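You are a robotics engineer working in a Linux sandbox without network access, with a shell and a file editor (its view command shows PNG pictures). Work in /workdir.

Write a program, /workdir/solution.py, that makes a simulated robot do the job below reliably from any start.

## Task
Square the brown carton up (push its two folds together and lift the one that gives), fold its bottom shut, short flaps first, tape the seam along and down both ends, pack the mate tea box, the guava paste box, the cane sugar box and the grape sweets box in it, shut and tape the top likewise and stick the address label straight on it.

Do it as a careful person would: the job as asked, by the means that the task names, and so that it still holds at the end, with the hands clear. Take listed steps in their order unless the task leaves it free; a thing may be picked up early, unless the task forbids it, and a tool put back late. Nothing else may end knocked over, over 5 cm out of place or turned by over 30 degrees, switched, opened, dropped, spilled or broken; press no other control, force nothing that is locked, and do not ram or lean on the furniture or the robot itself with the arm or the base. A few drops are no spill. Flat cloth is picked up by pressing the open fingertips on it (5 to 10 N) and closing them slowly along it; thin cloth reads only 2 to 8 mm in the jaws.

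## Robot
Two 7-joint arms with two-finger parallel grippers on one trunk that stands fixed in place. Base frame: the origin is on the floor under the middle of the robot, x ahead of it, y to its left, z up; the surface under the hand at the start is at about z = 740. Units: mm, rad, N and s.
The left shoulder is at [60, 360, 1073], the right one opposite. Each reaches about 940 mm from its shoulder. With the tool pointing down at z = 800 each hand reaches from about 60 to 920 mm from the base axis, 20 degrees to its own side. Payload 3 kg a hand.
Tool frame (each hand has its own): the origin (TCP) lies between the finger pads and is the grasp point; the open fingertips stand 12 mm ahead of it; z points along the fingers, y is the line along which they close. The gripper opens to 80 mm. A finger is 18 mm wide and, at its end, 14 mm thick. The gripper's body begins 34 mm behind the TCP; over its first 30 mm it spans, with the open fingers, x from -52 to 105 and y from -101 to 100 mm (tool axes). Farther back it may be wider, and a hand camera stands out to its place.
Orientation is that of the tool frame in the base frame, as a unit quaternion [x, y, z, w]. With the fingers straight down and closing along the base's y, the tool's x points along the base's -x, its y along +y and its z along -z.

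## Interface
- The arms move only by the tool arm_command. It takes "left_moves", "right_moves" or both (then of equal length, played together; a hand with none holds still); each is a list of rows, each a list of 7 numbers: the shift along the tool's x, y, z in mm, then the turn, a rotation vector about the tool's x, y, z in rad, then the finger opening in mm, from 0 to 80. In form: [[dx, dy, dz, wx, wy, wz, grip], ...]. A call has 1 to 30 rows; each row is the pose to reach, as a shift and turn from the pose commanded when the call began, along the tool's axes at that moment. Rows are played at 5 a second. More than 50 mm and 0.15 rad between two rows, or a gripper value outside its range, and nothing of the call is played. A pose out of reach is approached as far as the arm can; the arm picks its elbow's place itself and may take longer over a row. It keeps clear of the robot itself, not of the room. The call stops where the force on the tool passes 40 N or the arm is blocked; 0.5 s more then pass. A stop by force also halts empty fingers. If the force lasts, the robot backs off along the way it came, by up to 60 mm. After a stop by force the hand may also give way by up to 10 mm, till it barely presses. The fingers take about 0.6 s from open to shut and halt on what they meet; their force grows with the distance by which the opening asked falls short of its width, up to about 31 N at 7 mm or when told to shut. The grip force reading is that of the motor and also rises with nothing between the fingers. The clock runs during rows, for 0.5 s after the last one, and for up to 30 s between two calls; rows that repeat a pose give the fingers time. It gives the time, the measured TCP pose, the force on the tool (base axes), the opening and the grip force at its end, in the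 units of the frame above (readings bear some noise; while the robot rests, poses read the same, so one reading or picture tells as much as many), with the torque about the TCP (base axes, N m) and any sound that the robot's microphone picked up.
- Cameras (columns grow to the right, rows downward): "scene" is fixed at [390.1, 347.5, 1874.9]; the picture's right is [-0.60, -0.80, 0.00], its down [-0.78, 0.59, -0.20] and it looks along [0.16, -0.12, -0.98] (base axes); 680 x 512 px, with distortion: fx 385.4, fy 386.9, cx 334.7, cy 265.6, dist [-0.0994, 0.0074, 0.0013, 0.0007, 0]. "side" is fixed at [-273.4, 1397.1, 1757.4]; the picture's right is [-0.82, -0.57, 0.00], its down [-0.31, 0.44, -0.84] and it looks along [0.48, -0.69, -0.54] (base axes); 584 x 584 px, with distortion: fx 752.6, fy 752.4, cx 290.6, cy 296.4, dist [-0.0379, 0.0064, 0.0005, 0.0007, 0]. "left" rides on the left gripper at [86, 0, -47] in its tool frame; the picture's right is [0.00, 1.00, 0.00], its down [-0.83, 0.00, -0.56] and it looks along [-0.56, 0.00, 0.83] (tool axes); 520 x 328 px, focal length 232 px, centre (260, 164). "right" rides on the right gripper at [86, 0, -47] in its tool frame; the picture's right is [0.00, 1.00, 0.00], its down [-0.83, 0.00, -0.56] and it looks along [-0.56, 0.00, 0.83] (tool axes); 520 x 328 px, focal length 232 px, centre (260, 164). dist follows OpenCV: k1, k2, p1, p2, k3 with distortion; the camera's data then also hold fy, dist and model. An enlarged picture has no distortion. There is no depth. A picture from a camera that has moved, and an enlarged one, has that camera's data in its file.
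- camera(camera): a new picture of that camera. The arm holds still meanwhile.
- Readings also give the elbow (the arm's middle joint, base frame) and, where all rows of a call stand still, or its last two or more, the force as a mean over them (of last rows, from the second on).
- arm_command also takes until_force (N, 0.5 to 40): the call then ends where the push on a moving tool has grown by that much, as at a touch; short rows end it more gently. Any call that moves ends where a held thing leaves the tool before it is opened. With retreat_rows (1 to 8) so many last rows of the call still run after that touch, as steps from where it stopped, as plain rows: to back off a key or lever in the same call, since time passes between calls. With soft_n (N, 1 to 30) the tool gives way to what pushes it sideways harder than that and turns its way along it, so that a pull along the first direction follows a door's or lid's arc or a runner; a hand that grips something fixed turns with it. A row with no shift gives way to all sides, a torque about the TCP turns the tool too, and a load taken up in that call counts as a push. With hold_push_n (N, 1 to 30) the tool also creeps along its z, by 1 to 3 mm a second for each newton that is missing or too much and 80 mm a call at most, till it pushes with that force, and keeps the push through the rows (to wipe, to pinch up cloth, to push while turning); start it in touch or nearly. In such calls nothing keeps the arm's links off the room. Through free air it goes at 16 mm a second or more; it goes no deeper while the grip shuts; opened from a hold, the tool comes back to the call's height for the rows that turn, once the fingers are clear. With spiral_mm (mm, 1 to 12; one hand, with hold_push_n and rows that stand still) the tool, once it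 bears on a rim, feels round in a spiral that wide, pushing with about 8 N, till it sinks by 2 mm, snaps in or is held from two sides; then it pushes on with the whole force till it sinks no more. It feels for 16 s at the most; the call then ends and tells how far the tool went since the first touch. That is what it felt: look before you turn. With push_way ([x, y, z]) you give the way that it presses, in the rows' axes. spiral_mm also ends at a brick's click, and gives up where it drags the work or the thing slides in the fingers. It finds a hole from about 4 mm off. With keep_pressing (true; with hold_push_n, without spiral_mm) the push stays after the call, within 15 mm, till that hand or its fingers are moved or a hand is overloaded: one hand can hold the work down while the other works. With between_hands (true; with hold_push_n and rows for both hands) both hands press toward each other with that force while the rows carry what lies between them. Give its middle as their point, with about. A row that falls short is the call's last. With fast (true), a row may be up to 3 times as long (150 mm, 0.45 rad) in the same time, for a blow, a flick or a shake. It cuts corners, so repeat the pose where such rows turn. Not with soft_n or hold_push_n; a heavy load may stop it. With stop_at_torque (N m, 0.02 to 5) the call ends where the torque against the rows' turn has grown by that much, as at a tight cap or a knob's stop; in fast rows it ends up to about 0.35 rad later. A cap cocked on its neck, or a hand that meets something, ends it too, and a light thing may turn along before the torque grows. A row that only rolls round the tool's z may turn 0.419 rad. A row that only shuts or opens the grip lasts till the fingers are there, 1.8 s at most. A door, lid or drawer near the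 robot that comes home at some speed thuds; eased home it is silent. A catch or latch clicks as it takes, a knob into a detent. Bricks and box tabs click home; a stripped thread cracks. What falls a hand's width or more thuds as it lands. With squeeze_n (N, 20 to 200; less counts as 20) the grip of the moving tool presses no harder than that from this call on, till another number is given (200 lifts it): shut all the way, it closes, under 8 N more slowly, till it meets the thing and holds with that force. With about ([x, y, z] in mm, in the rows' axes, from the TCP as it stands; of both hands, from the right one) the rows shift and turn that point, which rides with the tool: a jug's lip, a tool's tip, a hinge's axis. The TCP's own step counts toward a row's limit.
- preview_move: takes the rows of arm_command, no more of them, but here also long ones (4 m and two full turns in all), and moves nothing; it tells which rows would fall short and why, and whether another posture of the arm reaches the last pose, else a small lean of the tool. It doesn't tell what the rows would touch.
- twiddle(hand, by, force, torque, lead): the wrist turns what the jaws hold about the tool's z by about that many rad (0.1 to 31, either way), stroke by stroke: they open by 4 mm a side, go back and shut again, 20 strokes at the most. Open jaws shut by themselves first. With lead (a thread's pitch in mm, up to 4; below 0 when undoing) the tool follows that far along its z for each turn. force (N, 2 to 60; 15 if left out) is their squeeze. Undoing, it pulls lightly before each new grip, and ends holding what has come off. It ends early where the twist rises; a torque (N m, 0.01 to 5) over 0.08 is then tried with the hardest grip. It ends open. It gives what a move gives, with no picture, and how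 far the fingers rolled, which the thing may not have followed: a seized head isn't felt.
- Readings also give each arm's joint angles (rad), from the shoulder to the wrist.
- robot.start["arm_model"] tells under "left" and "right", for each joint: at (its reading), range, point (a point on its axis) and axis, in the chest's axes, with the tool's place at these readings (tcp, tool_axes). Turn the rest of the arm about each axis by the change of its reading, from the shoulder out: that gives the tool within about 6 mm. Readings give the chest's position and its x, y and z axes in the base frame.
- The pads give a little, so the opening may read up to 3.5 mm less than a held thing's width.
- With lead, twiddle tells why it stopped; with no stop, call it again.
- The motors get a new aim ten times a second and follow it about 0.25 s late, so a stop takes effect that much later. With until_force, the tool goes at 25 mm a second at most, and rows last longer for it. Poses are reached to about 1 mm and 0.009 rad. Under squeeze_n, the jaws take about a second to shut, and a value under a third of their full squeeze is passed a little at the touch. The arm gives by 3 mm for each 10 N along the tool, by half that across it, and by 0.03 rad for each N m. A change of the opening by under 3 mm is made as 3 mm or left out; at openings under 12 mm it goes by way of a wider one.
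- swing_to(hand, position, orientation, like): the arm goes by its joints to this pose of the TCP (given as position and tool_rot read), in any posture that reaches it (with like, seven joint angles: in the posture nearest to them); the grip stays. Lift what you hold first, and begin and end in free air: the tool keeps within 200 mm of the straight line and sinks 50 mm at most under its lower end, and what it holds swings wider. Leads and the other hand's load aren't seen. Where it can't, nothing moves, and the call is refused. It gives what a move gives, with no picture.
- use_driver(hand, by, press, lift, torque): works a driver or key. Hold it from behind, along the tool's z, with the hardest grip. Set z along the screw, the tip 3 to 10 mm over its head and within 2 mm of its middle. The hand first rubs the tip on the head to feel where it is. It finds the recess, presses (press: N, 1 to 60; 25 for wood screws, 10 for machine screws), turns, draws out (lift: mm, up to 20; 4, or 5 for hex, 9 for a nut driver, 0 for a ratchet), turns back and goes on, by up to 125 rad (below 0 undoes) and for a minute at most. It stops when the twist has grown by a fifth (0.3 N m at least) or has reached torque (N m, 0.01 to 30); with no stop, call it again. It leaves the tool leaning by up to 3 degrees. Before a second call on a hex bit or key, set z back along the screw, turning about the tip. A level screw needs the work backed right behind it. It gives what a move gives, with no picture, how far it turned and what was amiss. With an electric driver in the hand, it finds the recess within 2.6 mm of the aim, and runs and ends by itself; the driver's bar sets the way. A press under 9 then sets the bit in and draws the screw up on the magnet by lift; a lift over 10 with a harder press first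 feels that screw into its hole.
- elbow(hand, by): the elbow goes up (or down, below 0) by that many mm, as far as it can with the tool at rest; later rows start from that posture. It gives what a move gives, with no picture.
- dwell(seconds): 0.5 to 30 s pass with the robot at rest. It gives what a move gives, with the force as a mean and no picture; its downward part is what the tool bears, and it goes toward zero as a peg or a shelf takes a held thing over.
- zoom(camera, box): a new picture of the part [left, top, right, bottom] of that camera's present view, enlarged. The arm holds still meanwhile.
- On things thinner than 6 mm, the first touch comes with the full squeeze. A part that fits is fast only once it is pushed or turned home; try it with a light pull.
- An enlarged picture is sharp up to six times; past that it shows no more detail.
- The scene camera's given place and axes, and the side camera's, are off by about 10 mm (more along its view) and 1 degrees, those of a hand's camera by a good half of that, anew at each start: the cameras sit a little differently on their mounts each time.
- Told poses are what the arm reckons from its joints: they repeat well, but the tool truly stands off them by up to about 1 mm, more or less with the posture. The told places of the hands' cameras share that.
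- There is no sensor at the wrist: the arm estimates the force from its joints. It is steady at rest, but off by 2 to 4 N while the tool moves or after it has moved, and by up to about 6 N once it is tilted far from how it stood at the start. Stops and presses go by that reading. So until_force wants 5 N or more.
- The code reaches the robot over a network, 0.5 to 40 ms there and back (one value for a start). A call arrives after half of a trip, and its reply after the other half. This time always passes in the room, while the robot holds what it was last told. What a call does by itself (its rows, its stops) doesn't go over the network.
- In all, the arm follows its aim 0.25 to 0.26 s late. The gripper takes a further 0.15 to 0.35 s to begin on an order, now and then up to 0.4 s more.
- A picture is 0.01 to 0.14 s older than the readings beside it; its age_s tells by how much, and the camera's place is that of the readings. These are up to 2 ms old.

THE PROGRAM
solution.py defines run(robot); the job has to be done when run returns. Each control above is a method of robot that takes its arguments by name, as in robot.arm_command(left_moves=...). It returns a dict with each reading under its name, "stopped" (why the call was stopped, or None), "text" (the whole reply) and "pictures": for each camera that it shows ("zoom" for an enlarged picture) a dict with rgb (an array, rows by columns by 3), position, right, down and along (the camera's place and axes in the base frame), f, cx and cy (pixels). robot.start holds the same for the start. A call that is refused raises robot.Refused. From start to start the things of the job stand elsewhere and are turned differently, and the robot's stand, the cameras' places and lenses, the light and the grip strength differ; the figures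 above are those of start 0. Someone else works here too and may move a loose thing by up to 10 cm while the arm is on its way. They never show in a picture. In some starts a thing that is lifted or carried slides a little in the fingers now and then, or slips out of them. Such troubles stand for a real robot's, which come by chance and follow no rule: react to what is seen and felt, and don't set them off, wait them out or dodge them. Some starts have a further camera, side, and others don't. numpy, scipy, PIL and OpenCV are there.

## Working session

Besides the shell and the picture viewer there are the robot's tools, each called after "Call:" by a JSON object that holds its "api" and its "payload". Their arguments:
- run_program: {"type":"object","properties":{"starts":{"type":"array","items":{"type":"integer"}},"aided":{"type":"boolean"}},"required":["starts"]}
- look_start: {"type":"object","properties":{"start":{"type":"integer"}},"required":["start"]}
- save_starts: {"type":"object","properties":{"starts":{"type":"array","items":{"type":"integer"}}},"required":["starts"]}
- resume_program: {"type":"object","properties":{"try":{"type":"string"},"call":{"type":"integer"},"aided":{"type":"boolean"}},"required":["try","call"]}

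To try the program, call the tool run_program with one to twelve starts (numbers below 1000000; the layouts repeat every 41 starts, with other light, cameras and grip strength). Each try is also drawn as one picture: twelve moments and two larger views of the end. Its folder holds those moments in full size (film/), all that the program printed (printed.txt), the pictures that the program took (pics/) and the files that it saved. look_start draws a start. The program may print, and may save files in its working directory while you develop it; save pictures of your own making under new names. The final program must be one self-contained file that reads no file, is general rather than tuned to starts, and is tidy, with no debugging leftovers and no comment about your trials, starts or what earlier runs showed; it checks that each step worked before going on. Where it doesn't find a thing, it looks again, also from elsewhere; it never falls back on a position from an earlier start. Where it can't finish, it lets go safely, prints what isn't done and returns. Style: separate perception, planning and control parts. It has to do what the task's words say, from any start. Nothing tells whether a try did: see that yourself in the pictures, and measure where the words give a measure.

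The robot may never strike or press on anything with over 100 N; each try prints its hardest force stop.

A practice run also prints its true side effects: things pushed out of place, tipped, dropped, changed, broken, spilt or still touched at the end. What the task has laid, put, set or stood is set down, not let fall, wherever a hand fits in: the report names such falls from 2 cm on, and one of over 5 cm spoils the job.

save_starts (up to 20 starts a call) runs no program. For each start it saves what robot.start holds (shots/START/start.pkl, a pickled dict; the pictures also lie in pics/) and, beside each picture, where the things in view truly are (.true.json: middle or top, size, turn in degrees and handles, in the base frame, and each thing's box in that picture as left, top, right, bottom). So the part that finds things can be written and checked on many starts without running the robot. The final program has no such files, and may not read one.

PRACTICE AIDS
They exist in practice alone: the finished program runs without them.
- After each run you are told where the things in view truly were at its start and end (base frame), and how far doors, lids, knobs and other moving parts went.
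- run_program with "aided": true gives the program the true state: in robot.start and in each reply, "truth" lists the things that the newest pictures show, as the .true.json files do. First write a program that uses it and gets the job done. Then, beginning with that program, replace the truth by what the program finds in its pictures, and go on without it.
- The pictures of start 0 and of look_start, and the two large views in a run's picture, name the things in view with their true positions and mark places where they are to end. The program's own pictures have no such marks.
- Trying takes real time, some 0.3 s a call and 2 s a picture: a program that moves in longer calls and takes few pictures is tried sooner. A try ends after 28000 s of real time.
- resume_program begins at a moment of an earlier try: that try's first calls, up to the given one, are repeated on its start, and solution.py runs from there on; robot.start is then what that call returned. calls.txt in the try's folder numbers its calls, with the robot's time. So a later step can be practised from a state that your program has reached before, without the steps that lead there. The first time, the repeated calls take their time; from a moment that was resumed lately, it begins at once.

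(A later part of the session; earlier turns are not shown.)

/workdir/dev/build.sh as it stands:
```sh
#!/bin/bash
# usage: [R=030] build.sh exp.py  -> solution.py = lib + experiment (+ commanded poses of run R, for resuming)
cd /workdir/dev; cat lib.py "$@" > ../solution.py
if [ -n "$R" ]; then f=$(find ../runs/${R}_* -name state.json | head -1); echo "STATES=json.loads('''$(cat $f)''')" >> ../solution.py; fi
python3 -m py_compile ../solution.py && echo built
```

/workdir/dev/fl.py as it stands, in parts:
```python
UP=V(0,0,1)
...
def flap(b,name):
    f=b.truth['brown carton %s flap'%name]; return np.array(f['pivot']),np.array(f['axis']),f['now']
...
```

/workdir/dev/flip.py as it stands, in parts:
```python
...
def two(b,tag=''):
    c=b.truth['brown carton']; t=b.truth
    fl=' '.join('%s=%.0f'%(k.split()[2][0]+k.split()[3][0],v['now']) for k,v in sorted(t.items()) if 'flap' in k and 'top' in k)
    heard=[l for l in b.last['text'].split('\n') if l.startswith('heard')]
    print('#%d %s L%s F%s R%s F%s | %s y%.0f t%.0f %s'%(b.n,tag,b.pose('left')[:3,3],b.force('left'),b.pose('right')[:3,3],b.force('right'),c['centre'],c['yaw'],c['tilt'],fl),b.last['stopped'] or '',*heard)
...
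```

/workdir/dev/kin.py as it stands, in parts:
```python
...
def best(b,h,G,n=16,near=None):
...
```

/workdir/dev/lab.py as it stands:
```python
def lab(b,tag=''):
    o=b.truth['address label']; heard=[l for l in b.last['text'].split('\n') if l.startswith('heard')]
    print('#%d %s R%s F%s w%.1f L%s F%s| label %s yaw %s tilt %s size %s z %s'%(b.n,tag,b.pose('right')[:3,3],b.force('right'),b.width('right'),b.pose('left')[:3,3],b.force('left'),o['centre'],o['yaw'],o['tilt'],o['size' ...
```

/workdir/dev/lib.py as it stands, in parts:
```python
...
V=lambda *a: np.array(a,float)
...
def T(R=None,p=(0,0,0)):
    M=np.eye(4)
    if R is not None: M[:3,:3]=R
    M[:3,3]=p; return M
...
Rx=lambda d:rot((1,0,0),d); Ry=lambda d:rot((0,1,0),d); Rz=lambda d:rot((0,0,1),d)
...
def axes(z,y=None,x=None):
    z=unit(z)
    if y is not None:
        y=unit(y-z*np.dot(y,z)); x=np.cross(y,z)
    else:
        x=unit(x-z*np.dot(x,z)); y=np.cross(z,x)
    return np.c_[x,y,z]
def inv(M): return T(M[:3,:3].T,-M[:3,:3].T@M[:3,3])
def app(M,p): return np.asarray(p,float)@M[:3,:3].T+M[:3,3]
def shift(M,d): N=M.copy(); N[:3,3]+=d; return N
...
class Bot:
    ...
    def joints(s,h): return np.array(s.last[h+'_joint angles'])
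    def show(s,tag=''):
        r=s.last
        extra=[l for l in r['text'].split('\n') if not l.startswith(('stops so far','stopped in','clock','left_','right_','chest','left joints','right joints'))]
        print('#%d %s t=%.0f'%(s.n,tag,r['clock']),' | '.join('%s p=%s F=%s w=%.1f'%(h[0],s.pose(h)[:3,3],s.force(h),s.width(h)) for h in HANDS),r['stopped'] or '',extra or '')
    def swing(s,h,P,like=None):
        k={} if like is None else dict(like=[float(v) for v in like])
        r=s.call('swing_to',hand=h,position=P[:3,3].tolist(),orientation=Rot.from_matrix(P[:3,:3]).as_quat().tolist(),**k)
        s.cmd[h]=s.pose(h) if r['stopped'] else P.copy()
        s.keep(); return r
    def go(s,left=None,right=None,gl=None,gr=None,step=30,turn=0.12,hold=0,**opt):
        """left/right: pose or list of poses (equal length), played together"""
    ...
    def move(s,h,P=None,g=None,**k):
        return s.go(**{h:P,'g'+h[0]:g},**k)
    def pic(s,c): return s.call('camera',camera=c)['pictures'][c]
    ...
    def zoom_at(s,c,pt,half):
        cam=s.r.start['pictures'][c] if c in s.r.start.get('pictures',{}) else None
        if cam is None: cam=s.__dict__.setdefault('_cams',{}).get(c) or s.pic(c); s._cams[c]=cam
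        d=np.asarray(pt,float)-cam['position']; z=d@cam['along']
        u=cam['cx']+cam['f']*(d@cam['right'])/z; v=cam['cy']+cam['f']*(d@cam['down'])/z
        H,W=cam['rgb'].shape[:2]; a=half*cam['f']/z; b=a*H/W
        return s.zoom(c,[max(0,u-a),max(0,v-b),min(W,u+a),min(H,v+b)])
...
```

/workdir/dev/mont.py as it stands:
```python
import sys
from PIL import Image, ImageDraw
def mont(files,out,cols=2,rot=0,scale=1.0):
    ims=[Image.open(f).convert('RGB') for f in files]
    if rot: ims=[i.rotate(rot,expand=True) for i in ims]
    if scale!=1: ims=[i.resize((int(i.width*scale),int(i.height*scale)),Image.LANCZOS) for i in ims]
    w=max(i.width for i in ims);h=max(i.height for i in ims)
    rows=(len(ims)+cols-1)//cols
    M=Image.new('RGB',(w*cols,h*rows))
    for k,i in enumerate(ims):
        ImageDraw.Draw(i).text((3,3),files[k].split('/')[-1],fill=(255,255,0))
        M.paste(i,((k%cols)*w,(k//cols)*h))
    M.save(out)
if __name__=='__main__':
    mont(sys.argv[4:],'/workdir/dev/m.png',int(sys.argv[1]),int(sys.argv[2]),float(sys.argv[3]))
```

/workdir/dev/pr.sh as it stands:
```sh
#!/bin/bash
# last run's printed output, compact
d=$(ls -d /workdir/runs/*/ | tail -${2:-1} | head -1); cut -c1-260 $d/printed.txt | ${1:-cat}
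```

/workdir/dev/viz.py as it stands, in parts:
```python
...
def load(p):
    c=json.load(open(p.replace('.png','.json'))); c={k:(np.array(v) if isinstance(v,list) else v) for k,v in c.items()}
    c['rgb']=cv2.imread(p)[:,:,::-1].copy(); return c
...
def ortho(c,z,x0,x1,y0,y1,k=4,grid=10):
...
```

View /workdir/dev/m.png

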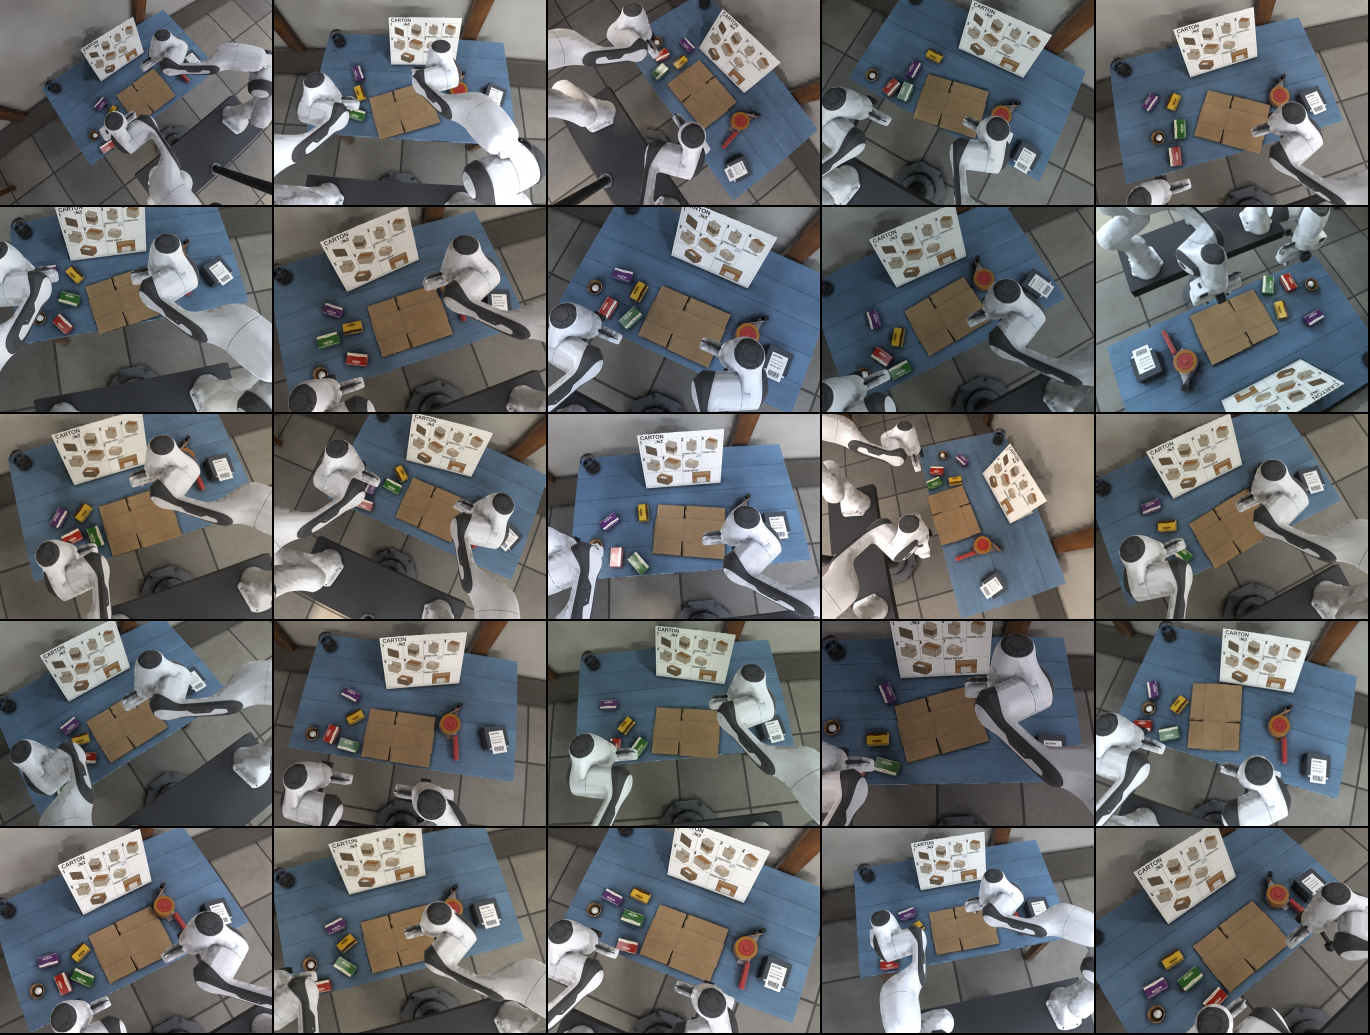

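```bash
cd /workdir; cat dev/t2.py; python3 - <<'E'
import json,glob,pickle,numpy as np
for i in (0,41,82,1,42,83):
    t={o['name']:o for f in glob.glob(f'shots/{i}/pics/*.true.json') for o in (lambda t:t['things'] if isinstance(t,dict) else t)(json.load(open(f)))}
    print(i,[(k[:6],t[k]['centre'][:2],t[k]['yaw']) for k in('brown carton','mate tea box','red tape gun','address label') if k in t])
for i in range(0,43,3):
    s=pickle.load(open(f'shots/{i}/start.pkl','rb')); c=s['pictures']['scene']
    print(i,np.round(s['left_position']),np.round(s['right_position']),np.round(s['right_tool_rot'],2),s['chest position'],np.round(c['position']),round(c['f']),c['rgb'].shape,'side' in s['pictures'],s['pictures']['left']['rgb'].shape,round(s['pictures']['left']['f']))
E
```

```text
import json,glob,numpy as np,pickle
np.set_printoptions(precision=0,suppress=True,linewidth=200)
for s in range(41):
    t={}
    for f in glob.glob(f'shots/{s}/pics/*.true.json'):
        for o in json.load(open(f))['things']: t[o['name']]=o
    g=t.get('red tape gun'); l=t.get('address label'); c=t['brown carton']
    line='%2d c %4.0f %4.0f %4.0f'%(s,*c['centre'][:2],c['yaw'])
    if g: line+=' | gun h %4.0f %4.0f %3.0f'%(*g['handles'][0][:2],g['yaw'])
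    if l: line+=' | lab %4.0f %4.0f %4.0f'%(*l['centre'][:2],l['yaw'])
    if g and l:
        a=np.radians(g['yaw']); R=np.array([[np.cos(a),np.sin(a)],[-np.sin(a),np.cos(a)]])
        d=R@(np.array(l['centre'][:2])-g['handles'][0][:2]); line+=' in gun %4.0f %4.0f %3.0f'%(*d,l['yaw']+90-g['yaw'])
    line+=' | '+' '.join('%3.0f,%3.0f'%tuple(t[k]['centre'][:2]) if k in t else '   -   ' for k in('mate tea box','guava paste box','cane sugar box','grape sweets box'))
    oth=[k for k in t if not k.startswith('brown') and 'box' not in k and k not in('red tape gun','address label')]
    line+=' '+' '.join('%s %.0f,%.0f'%(k[-6:],*t[k]['centre'][:2]) for k in oth)
    print(line)
s=pickle.load(open('shots/0/start.pkl','rb'))
for h in('left','right'):
    print(h,[ (j['range']) for j in s['arm_model'][h]['joints']] if 'joints' in s['arm_model'][h] else s['arm_model'][h])
0 [('brown ', [575.0, 155.0], -90.0), ('mate t', [506.0, 385.0], -136.0), ('red ta', [614.0, -218.0], 5.0), ('addres', [565.0, -370.0], -90.0)]
41 [('brown ', [575.0, 155.0], -90.0), ('mate t', [506.0, 385.0], -136.0), ('red ta', [614.0, -218.0], 5.0), ('addres', [565.0, -370.0], -90.0)]
82 [('brown ', [575.0, 155.0], -90.0), ('mate t', [506.0, 385.0], -136.0), ('red ta', [614.0, -218.0], 5.0), ('addres', [565.0, -370.0], -90.0)]
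1 [('brown ', [675.0, 155.0], -90.0), ('mate t', [690.0, 358.0], -88.0), ('red ta', [714.0, -218.0], 5.0), ('addres', [665.0, -370.0], -90.0)]
42 [('brown ', [675.0, 155.0], -90.0), ('mate t', [690.0, 358.0], -88.0), ('addres', [665.0, -370.0], -90.0)]
83 [('brown ', [675.0, 155.0], -90.0), ('mate t', [690.0, 358.0], -88.0), ('red ta', [714.0, -218.0], 5.0), ('addres', [665.0, -370.0], -90.0)]
0 [ 474.  367. 1035.] [ 662.  -24. 1005.] [0. 1. 0. 0.] [-0.1, 0.1, 1073.2] [ 390.  348. 1875.] 385 (512, 680, 3) True (328, 520, 3) 232
3 [ 552.  415. 1016.] [ 586. -125. 1081.] [0. 1. 0. 0.] [-0.0, 0.1, 1073.0] [ 366.  -42. 1873.] 595 (512, 680, 3) True (328, 520, 3) 232
6 [ 478.  282. 1057.] [ 624. -165. 1008.] [0. 1. 0. 0.] [-0.0, 0.0, 1073.0] [ 549.  -55. 1869.] 506 (512, 680, 3) True (328, 520, 3) 232
9 [ 506.  380. 1069.] [ 406.  -61. 1052.] [0. 1. 0. 0.] [-0.2, -0.1, 1073.1] [ 152.  128. 1832.] 637 (512, 680, 3) True (328, 520, 3) 232
12 [ 388.  376. 1041.] [ 638. -122. 1032.] [ 0.  1.  0. -0.] [-0.1, -0.0, 1073.1] [ 389.  138. 1828.] 557 (512, 680, 3) True (328, 520, 3) 232
15 [ 504.  328. 1078.] [ 505. -112. 1004.] [0. 1. 0. 0.] [-0.0, 0.1, 1073.1] [ 275.  -60. 1884.] 508 (512, 680, 3) True (328, 520, 3) 232
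18 [ 512.  246. 1033.] [ 518. -124. 1000.] [ 0.  1. -0.  0.] [-0.1, -0.0, 1072.9] [ 894. -250. 1797.] 554 (512, 680, 3) True (328, 520, 3) 232
21 [ 550.  352. 1008.] [ 406.  -58. 1052.] [-0.  1.  0.  0.] [0.1, 0.1, 1073.2] [ 325.    2. 1853.] 521 (512, 680, 3) True (328, 520, 3) 232
24 [ 457.  490. 1058.] [ 482.  -59. 1001.] [0. 1. 0. 0.] [0.1, -0.0, 1073.3] [ 295.  119. 1820.] 525 (512, 680, 3) True (328, 520, 3) 232
27 [ 516.  466. 1002.] [ 482.  -61. 1036.] [0. 1. 0. 0.] [-0.1, -0.1, 1072.9] [ 423.  119. 1884.] 547 (512, 680, 3) True (328, 520, 3) 232
30 [522. 449. 976.] [ 544.    2. 1030.] [0. 1. 0. 0.] [-0.1, 0.0, 1073.0] [ 272.  232. 1802.] 501 (512, 680, 3) True (328, 520, 3) 232
33 [ 497.  456. 1074.] [ 406.  -62. 1082.] [-0.  1.  0.  0.] [-0.0, 0.0, 1073.0] [ 320.    6. 1825.] 529 (512, 680, 3) True (328, 520, 3) 232
36 [439. 382. 996.] [ 643. -102. 1082.] [0. 1. 0. 0.] [-0.1, 0.0, 1073.0] [ 349.   38. 1804.] 625 (512, 680, 3) True (328, 520, 3) 232
39 [ 584.  342. 1001.] [ 626. -238. 1054.] [0. 1. 0. 0.] [0.2, 0.0, 1072.9] [ 338. -133. 1841.] 498 (512, 680, 3) True (328, 520, 3) 232
42 [502. 371. 997.] [ 481.  -64. 1012.] [0. 1. 0. 0.] [-0.1, 0.0, 1072.9] [ 505.   24. 1863.] 580 (512, 680, 3) True (328, 520, 3) 232
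```

```bash
cd /workdir; cat > dev/e1.py <<'E'
def run(robot):
    b=Bot(robot); b.pic('scene'); b.pic('side'); C=T(Rz(-2),(607,78,0)); R0=axes(-UP,x=V(1,0,0))
    b.go(left=shift(b.cmd["left"],V(-100,300,50)),right=shift(b.cmd["right"],V(50,-350,50)),step=40)
    for name,rho,tau,floor in(('guava paste box',18,26,747),('grape sweets box',-18,26,747),('mate tea box',0,20,781),('cane sugar box',0,20,819)):
        o=b.truth[name]; c=np.array(o['centre']); L,Wd,Hh=o['size']; d=Rz(o['yaw'])@V(1,0,0); d*=np.sign(d@(c-V(60,360,0))); a=np.radians(20)
        B=T(Rz(o['yaw']),c); P=T(axes(d*np.sin(a)-UP*np.cos(a),x=d),c+d*18+V(0,0,Hh/2-5))
        b.swing('left',shift(P,V(0,0,250)),like=best(b,'left',P)); b.move('left',shift(P,V(0,0,40)),g=80,step=45); b.move('left',P,step=8); b.move('left',g=0,hold=5,squeeze_n=20); b.show()
        b.move('left',shift(P,V(0,0,300)),hold=2,step=45)
        cor=app(inv(P)@B,np.array([[i*L,j*Wd,k*Hh] for i in(-.5,.5) for j in(-.5,.5) for k in(-.5,.5)]))
        def Q(rho,z):
            R=Rx(rho)@Ry(-tau)@R0; return C@T(R,(18,67*R[1,2],z))
        z=floor+2-app(Q(rho,0),cor)[:,2].min(); print(name,'z',z)
        b.swing('left',Q(0,1060),like=best(b,'left',Q(0,820))); b.move('left',Q(0,930)); b.move('left',Q(0,max(z,855)),step=10,hold=1); two(b)
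        b.move('left',[Q(rho,max(z,830)),Q(rho,z)],step=5,turn=.06,hold=2); b.zoom_at('side',(607,78,870),170); two(b); print(b.truth[name],b.joints('left'))
        b.move('left',g=Wd+8,hold=3); b.move('left',[Q(rho,max(z,830)),Q(0,max(z,860))],step=8,turn=.08); b.move('left',Q(0,1060)); b.move('left',shift(Q(0,1060),V(-60,300,0)),step=45); b.zoom_at('scene',(607,78,800),200); two(b); print(b.truth[name])
        t=b.truth['brown carton inside']; C=T(Rz(t['yaw']+90),(*t['top'][:2],0))
E
R=045 dev/build.sh arm.py kin.py fl.py gun.py flip.py lab.py e1.py
```

```text
built
```

Call:
{"api": "resume_program", "payload": {"try": "045_start0", "call": 234, "aided": true}}

```text
start 0: the program ran to its end; ended at 544 s after 64 calls; force stops 0; side effects: parcel sweets was dropped, not set down; grape sweets box was let fall 5 cm into its place; picture: runs/049_start0/film.png
truly, at the start (base frame, mm): brown carton middle [575.0, 155.0, 742.0], turned -90.0 degrees; mate tea box middle [506.0, 385.0, 759.0], turned -136.0 degrees; brown carton inside top [520.0, 155.0, 818.0], turned -90.0 degrees; guava paste box middle [439.0, 528.0, 757.0], turned 87.0 degrees; cane sugar box middle [619.0, 355.0, 755.0], turned -63.0 degrees; grape sweets box middle [719.0, 391.0, 756.0], turned 103.0 degrees; address label middle [565.0, -370.0, 815.0], turned -90.0 degrees; brown carton back top flap middle [674.0, 5.0, 751.0], turned to 0.0 degrees (shut 90.0, open 0.0); brown carton back wall middle [575.0, 5.0, 751.0], turned to 178.0 degrees (shut 90.0, open 0.0); red tape gun middle [614.0, -218.0, 769.0], turned 5.0 degrees; brown carton back bottom flap middle [476.0, 5.0, 751.0], turned to 0.0 degrees (shut 90.0, open 0.0); brown carton front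 top flap middle [674.0, 155.0, 742.0], turned to 0.0 degrees (shut 90.0, open 0.0); brown carton left top flap middle [670.0, 190.0, 748.0], turned to 0.0 degrees (shut 90.0, open 0.0); brown carton left bottom flap middle [480.0, 190.0, 748.0], turned to 0.0 degrees (shut 90.0, open 0.0); table football ball middle [557.0, 554.0, 763.0], turned -176.0 degrees; brown carton left wall middle [575.0, 190.0, 748.0], turned to 2.0 degrees (shut 90.0, open 0.0)
truly, at the end (base frame, mm): brown carton middle [697.0, 68.0, 802.0], turned -96.0 degrees; mate tea box middle [621.0, 76.0, 798.0], turned 174.0 degrees; brown carton inside top [621.0, 77.0, 748.0], turned -96.0 degrees; guava paste box middle [623.0, 105.0, 764.0], turned -8.0 degrees; cane sugar box middle [620.0, 76.0, 832.0], turned -6.0 degrees; grape sweets box middle [617.0, 47.0, 762.0], turned 168.0 degrees; address label middle [565.0, -370.0, 815.0], turned -90.0 degrees; brown carton left top flap middle [633.0, 188.0, 897.0], turned to -1.3 degrees (shut 90.0, open 0.0); label feeder middle [591.0, -370.0, 777.0], turned -90.0 degrees; brown carton left wall middle [633.0, 187.0, 802.0], turned to 88.8 degrees (shut 90.0, open 0.0); red tape gun middle [617.0, -223.0, 769.0], turned 7.0 degrees; brown carton right top flap middle [608.0, -35.0, 897.0], turned to 1.3 degrees (shut 90.0, open 0.0); brown carton back top flap middle [514.0, 86.0, 886.0], turned to -52.7 degrees (shut 90.0, open 0.0); table football ball middle [557.0, 554.0, 763.0], turned -176.0 degrees; small wooden dish middle [560.0, 560.0, 754.0], turned -90.0 degrees; brown carton front top flap middle [727.0, 65.0, 887.0], turned to -52.1 degrees (shut 90.0, open 0.0)
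truly, parts that move: brown carton back top flap turns from 90 (shut) to 0 (open) degrees: 0 at the start, -67.4 to 0 on the way, -52.7 at the end; brown carton back wall turns from 90 (shut) to 0 (open) degrees: 178 at the start, 91.1 to 178 on the way, 91.1 at the end; brown carton back bottom flap turns from 90 (shut) to 0 (open) degrees: 0 at the start, 0 to 90.2 on the way, 90.2 at the end; brown carton front top flap turns from 90 (shut) to 0 (open) degrees: 0 at the start, -52.2 to 0 on the way, -52.1 at the end; brown carton left top flap turns from 90 (shut) to 0 (open) degrees: 0 at the start, -1.3 to 1.3 on the way, -1.3 at the end; brown carton left bottom flap turns from 90 (shut) to 0 (open) degrees: 0 at the start, 0 to 89.9 on the way, 89.8 at the end; brown carton left wall turns from 90 (shut) to 0 (open) degrees: 2 at the start, 2 to 88.9 on the way, 88.8 at the end; brown carton right top flap turns from 90 (shut) to 0 (open) degrees: 1.3 at the start, 1.3 to 1.3 on the way, 1.3 at the end
2 lt=1 rt=1 stopped in row 10 (left hand): the arm was blocked (forearm on something outside); the commanded pose is now the measured one
{'name': 'grape sweets box', 'centre': [613.0, 51.0, 819.0], 'size': [95.0, 50.0, 32.0], 'yaw': 179.0, 'tilt': 20, 'foot_top_z': [790.0, 847.0]} [-0.6  1.1  1.1  2.  -1.9  0.6 -1.5]
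#34  L[ 571.4  376.5 1059. ] F[ 0.2  0.4 -1.3] R[ 555.1 -314.1 1073.8] F[ 0.6 -1.  -2. ] | [697.0, 68.0, 802.0] y-96 t90 bt=-53 ft=-52 lt=-1 rt=1 
{'name': 'grape sweets box', 'centre': [617.0, 47.0, 763.0], 'size': [95.0, 50.0, 32.0], 'yaw': 168.0, 'tilt': 6, 'foot_top_z': [744.0, 782.0]}
#38  t=490 l p=[518. 398. 773.] F=[-0.6  1.   0. ] w=55.0 | r p=[ 555.  -314.2 1073.7] F=[ 1.5 -0.2 -2.8] w=80.0  ['hardest press of base, trunk or arm so far: 39 N']
mate tea box z 816.0
#42  L[638.1  75.1 855.2] F[-0.5  0.2 -2.1] R[ 554.9 -314.6 1073.7] F[ 0.2 -1.3 -2.4] | [697.0, 68.0, 802.0] y-96 t90 bt=-53 ft=-52 lt=-1 rt=1 
#44  L[638.8  75.1 816.3] F[ 0.2  0.9 -2.7] R[ 555.  -314.5 1073.7] F[ 0.1 -1.7 -2.5] | [697.0, 68.0, 802.0] y-96 t90 bt=-53 ft=-52 lt=-1 rt=1 
{'name': 'mate tea box', 'centre': [621.0, 76.0, 803.0], 'size': [100.0, 56.0, 38.0], 'yaw': 174.0, 'tilt': 0, 'foot_top_z': [784.0, 822.0]} [ 0.8  0.6 -0.3  2.1  0.1  0.2 -2.8]
#49  L[ 578.8  374.6 1060.5] F[-0.8  1.4 -0.5] R[ 555.1 -314.5 1073.8] F[ 1.1 -1.8 -2.6] | [697.0, 68.0, 802.0] y-96 t90 bt=-53 ft=-52 lt=-1 rt=1 
{'name': 'mate tea box', 'centre': [621.0, 76.0, 799.0], 'size': [100.0, 56.0, 38.0], 'yaw': 174.0, 'tilt': 2, 'foot_top_z': [778.0, 819.0]}
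#53  t=523 l p=[627.6 338.9 765.2] F=[ 0.7  0.2 -1.5] w=51.4 | r p=[ 554.9 -314.4 1073.9] F=[ 0.5 -0.5 -2.3] w=80.0  ['hardest press of base, trunk or arm so far: 39 N']
cane sugar box z 846.0
#57  L[638.2  74.9 855.5] F[ 0.   0.9 -3. ] R[ 555.2 -314.4 1073.8] F[ 0.3 -1.3 -2. ] | [697.0, 68.0, 802.0] y-96 t90 bt=-53 ft=-52 lt=-1 rt=1 
#59  L[639.   74.5 846.1] F[ 0.6  0.4 -1.7] R[ 555.2 -314.4 1073.8] F[ 0.4 -1.3 -2. ] | [697.0, 68.0, 802.0] y-96 t90 bt=-53 ft=-52 lt=-1 rt=1 
{'name': 'cane sugar box', 'centre': [620.0, 76.0, 836.0], 'size': [90.0, 52.0, 30.0], 'yaw': -6.0, 'tilt': 0, 'foot_top_z': [821.0, 851.0]} [ 0.8  0.6 -0.3  2.1  0.   0.2 -2.7]
#64  L[ 578.4  374.8 1059.7] F[ 0.7  0.1 -1.6] R[ 555.5 -314.4 1073.5] F[ 0.3 -2.1 -3.2] | [697.0, 68.0, 802.0] y-96 t90 bt=-53 ft=-52 lt=-1 rt=1 
{'name': 'cane sugar box', 'centre': [620.0, 76.0, 832.0], 'size': [90.0, 52.0, 30.0], 'yaw': -6.0, 'tilt': 2, 'foot_top_z': [816.0, 848.0]}
```

```bash
cd /workdir; dev/pr.sh | head -14; python3 dev/mont.py 4 0 .6 $(ls runs/049_start0/pics/*zoom.png | tail -8)
```

```text
#7  t=420 l p=[439.6 545.9 769.4] F=[-0.5  0.3  1.9] w=52.3 | r p=[ 555.1 -314.3 1073.8] F=[ 0.6 -0.2 -3. ] w=80.0  
guava paste box z 791.2845253810324
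#11  L[624.9  76.8 855.5] F[ 0.2 -0.1 -3.8] R[ 555.2 -314.3 1073.8] F[ 1.  -0.9 -2.8] | [683.0, 75.0, 802.0] y-92 t90 bt=-53 ft=-52 lt=1 rt=1 
#13  L[625.8  95.6 791.5] F[ 0.3  0.6 -2.6] R[ 555.2 -314.3 1073.8] F[ 0.7 -0.5 -3.3] | [688.0, 72.0, 802.0] y-93 t90 bt=-53 ft=-52 lt=1 rt=1 
{'name': 'guava paste box', 'centre': [610.0, 100.0, 778.0], 'size': [95.0, 54.0, 34.0], 'yaw': -4.0, 'tilt': 19, 'foot_top_z': [749.0, 807.0]} [ 0.7  0.6 -0.2  2.  -1.   0.4 -1.8]
#19  L[ 565.   376.8 1060. ] F[-0.2  0.2 -1. ] R[ 555.3 -314.4 1073.5] F[ 1.6 -1.1 -2.8] | [689.0, 72.0, 802.0] y-93 t90 bt=-53 ft=-52 lt=1 rt=1 
{'name': 'guava paste box', 'centre': [614.0, 105.0, 764.0], 'size': [95.0, 54.0, 34.0], 'yaw': -5.0, 'tilt': 6, 'foot_top_z': [744.0, 784.0]}
#23  t=455 l p=[723.2 373.2 767.4] F=[-1.4  0.9 -0.8] w=46.9 | r p=[ 555.1 -314.3 1073.8] F=[ 1.4 -1.6 -2.5] w=80.0  
grape sweets box z 788.774798333906
#27  L[629.4  76.3 855.4] F[-0.2  0.3 -2.6] R[ 555.1 -314.3 1073.8] F[ 0.3 -0.7 -3.1] | [689.0, 72.0, 802.0] y-93 t90 bt=-53 ft=-52 lt=1 rt=1 
#29  L[629.9  54.9 831.6] F[ 1.3 -0.6 -3.7] R[ 554.9 -314.5 1073.8] F[ 1.5 -1.5 -1.8] | [696.0, 67.0, 802.0] y-97 t90 bt=-67 ft=-52 lt=1 rt=1 stopped in row 10 (left hand): the arm was blocked (forearm on something outside); the commanded pose is now the measu
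{'name': 'grape sweets box', 'centre': [613.0, 51.0, 819.0], 'size': [95.0, 50.0, 32.0], 'yaw': 179.0, 'tilt': 20, 'foot_top_z': [790.0, 847.0]} [-0.6  1.1  1.1  2.  -1.9  0.6 -1.5]
#34  L[ 571.4  376.5 1059. ] F[ 0.2  0.4 -1.3] R[ 555.1 -314.1 1073.8] F[ 0.6 -1.  -2. ] | [697.0, 68.0, 802.0] y-96 t90 bt=-53 ft=-52 lt=-1 rt=1 
{'name': 'grape sweets box', 'centre': [617.0, 47.0, 763.0], 'size': [95.0, 50.0, 32.0], 'yaw': 168.0, 'tilt': 6, 'foot_top_z': [744.0, 782.0]}
```

View /workdir/dev/m.png

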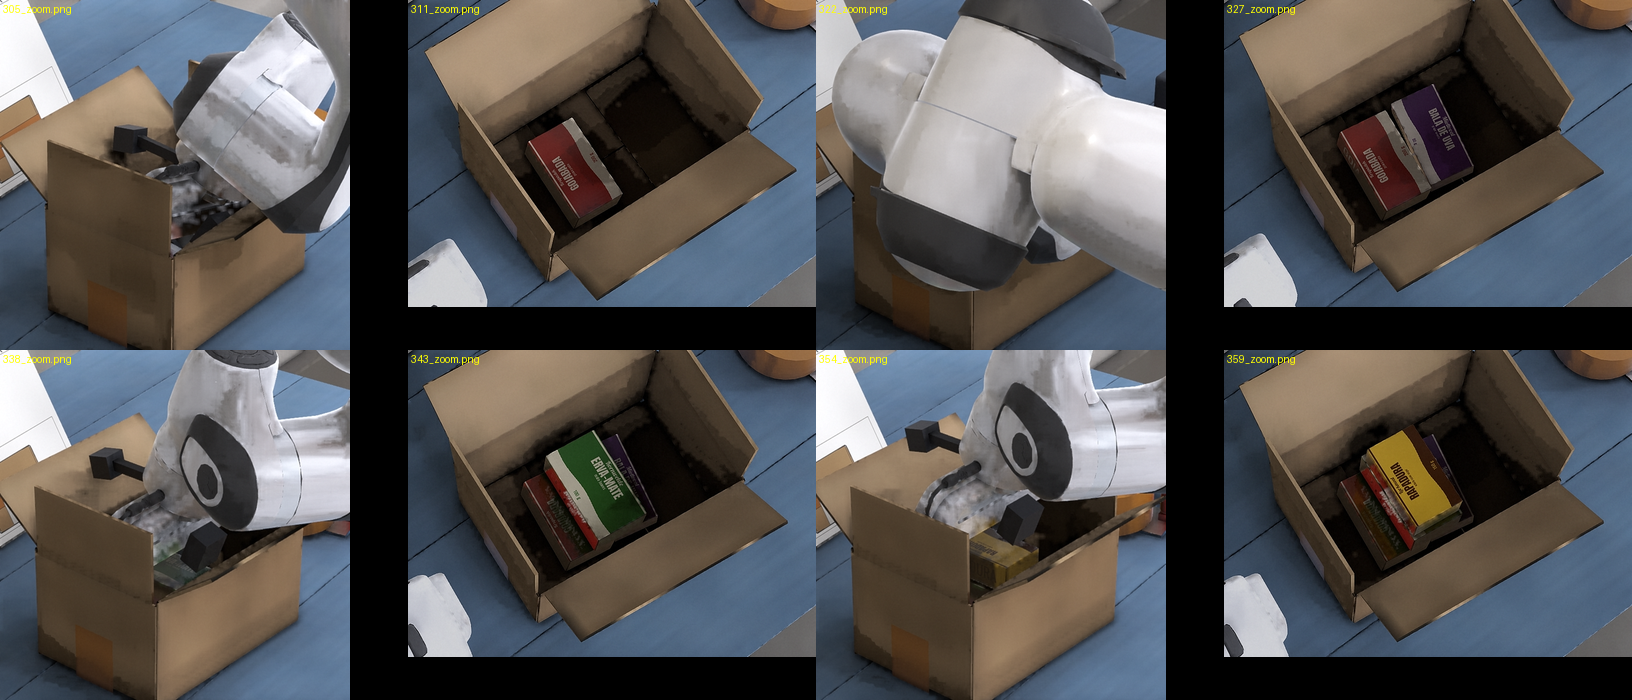

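```bash
cd /workdir
python3 - <<'E'
import json,glob,sys,numpy as np,cv2
sys.path.insert(0,'dev'); from viz import *
for s in range(41):
    t={o['name']:o for f in glob.glob(f'shots/{s}/pics/*.true.json') for o in json.load(open(f))['things']}
    c=load(f'shots/{s}/pics/000_scene.png'); im=ortho(c,740,250,1250,-900,900,k=.5,grid=0).astype(float)
    blue=(im[...,2]>im[...,0]*1.25+3); fr=blue.mean(1); xs=1250-np.arange(len(fr))*2; ok=xs[fr>.06]
    fy=blue.mean(0); ys=900-np.arange(len(fy))*2; oy=ys[fy>.06]
    l=t.get('leaflet'); d=t.get('small wooden dish')
    print(s,'table x',ok.min(),ok.max(),'y',oy.min(),oy.max(),'carton',t['brown carton']['centre'][:2],l and (l['centre'],l['size'],l['yaw'],l['tilt'],l['foot_top_z']))
E
```

```text
0 table x 410 1132 y -536 712 carton [575.0, 155.0] None
1 table x 488 1232 y -564 708 carton [675.0, 155.0] None
2 table x 412 1130 y -674 562 carton [546.0, 50.0] None
3 table x 496 1230 y -552 704 carton [623.0, 124.0] None
4 table x 400 1122 y -548 698 carton [626.0, 170.0] None
5 table x 498 1212 y -620 624 carton [675.0, 55.0] None
6 table x 544 1250 y -572 674 carton [681.0, 109.0] None
7 table x 406 1130 y -678 574 carton [630.0, -12.0] None
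8 table x 504 1228 y -620 634 carton [712.0, 32.0] None
9 table x 406 1140 y -594 556 carton [575.0, 105.0] None
10 table x 474 1228 y -726 554 carton [572.0, 29.0] None
11 table x 392 1116 y -532 700 carton [575.0, 123.0] None
12 table x 412 1118 y -514 716 carton [606.0, 114.0] None
13 table x 406 1132 y -650 602 carton [534.0, 14.0] None
14 table x 504 1224 y -538 706 carton [675.0, 155.0] None
15 table x 404 1128 y -646 608 carton [575.0, 55.0] None
16 table x 438 1164 y -648 616 carton [648.0, 44.0] None
17 table x 434 1136 y -572 678 carton [583.0, 137.0] None
18 table x 412 1126 y -706 534 carton [575.0, 5.0] None
19 table x 452 1172 y -616 626 carton [661.0, 43.0] None
20 table x 414 1128 y -556 686 carton [534.0, 173.0] None
21 table x 370 1094 y -662 582 carton [632.0, 59.0] None
22 table x 394 1102 y -714 516 carton [597.0, -3.0] None
23 table x 450 1176 y -620 640 carton [620.0, 89.0] None
24 table x 368 1096 y -576 688 carton [619.0, 142.0] None
25 table x 420 1136 y -636 606 carton [549.0, 59.0] None
26 table x 546 1250 y -538 696 carton [672.0, 179.0] None
27 table x 416 1138 y -492 760 carton [586.0, 108.0] None
28 table x 452 1170 y -686 550 carton [572.0, -12.0] None
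29 table x 454 1184 y -626 630 carton [668.0, 25.0] None
30 table x 404 1130 y -544 710 carton [575.0, 155.0] None
31 table x 542 1250 y -610 652 carton [683.0, 110.0] None
32 table x 474 1190 y -534 708 carton [649.0, 178.0] None
33 table x 428 1166 y -496 758 carton [575.0, 155.0] None
34 table x 492 1210 y -658 592 carton [657.0, 38.0] None
35 table x 464 1188 y -644 576 carton [602.0, 33.0] None
36 table x 418 1140 y -532 704 carton [646.0, 163.0] None
37 table x 464 1180 y -640 604 carton [743.0, 55.0] None
38 table x 468 1182 y -518 720 carton [611.0, 165.0] None
39 table x 510 1246 y -644 612 carton [733.0, 35.0] None
40 table x 544 1250 y -600 644 carton [725.0, 105.0] None
```

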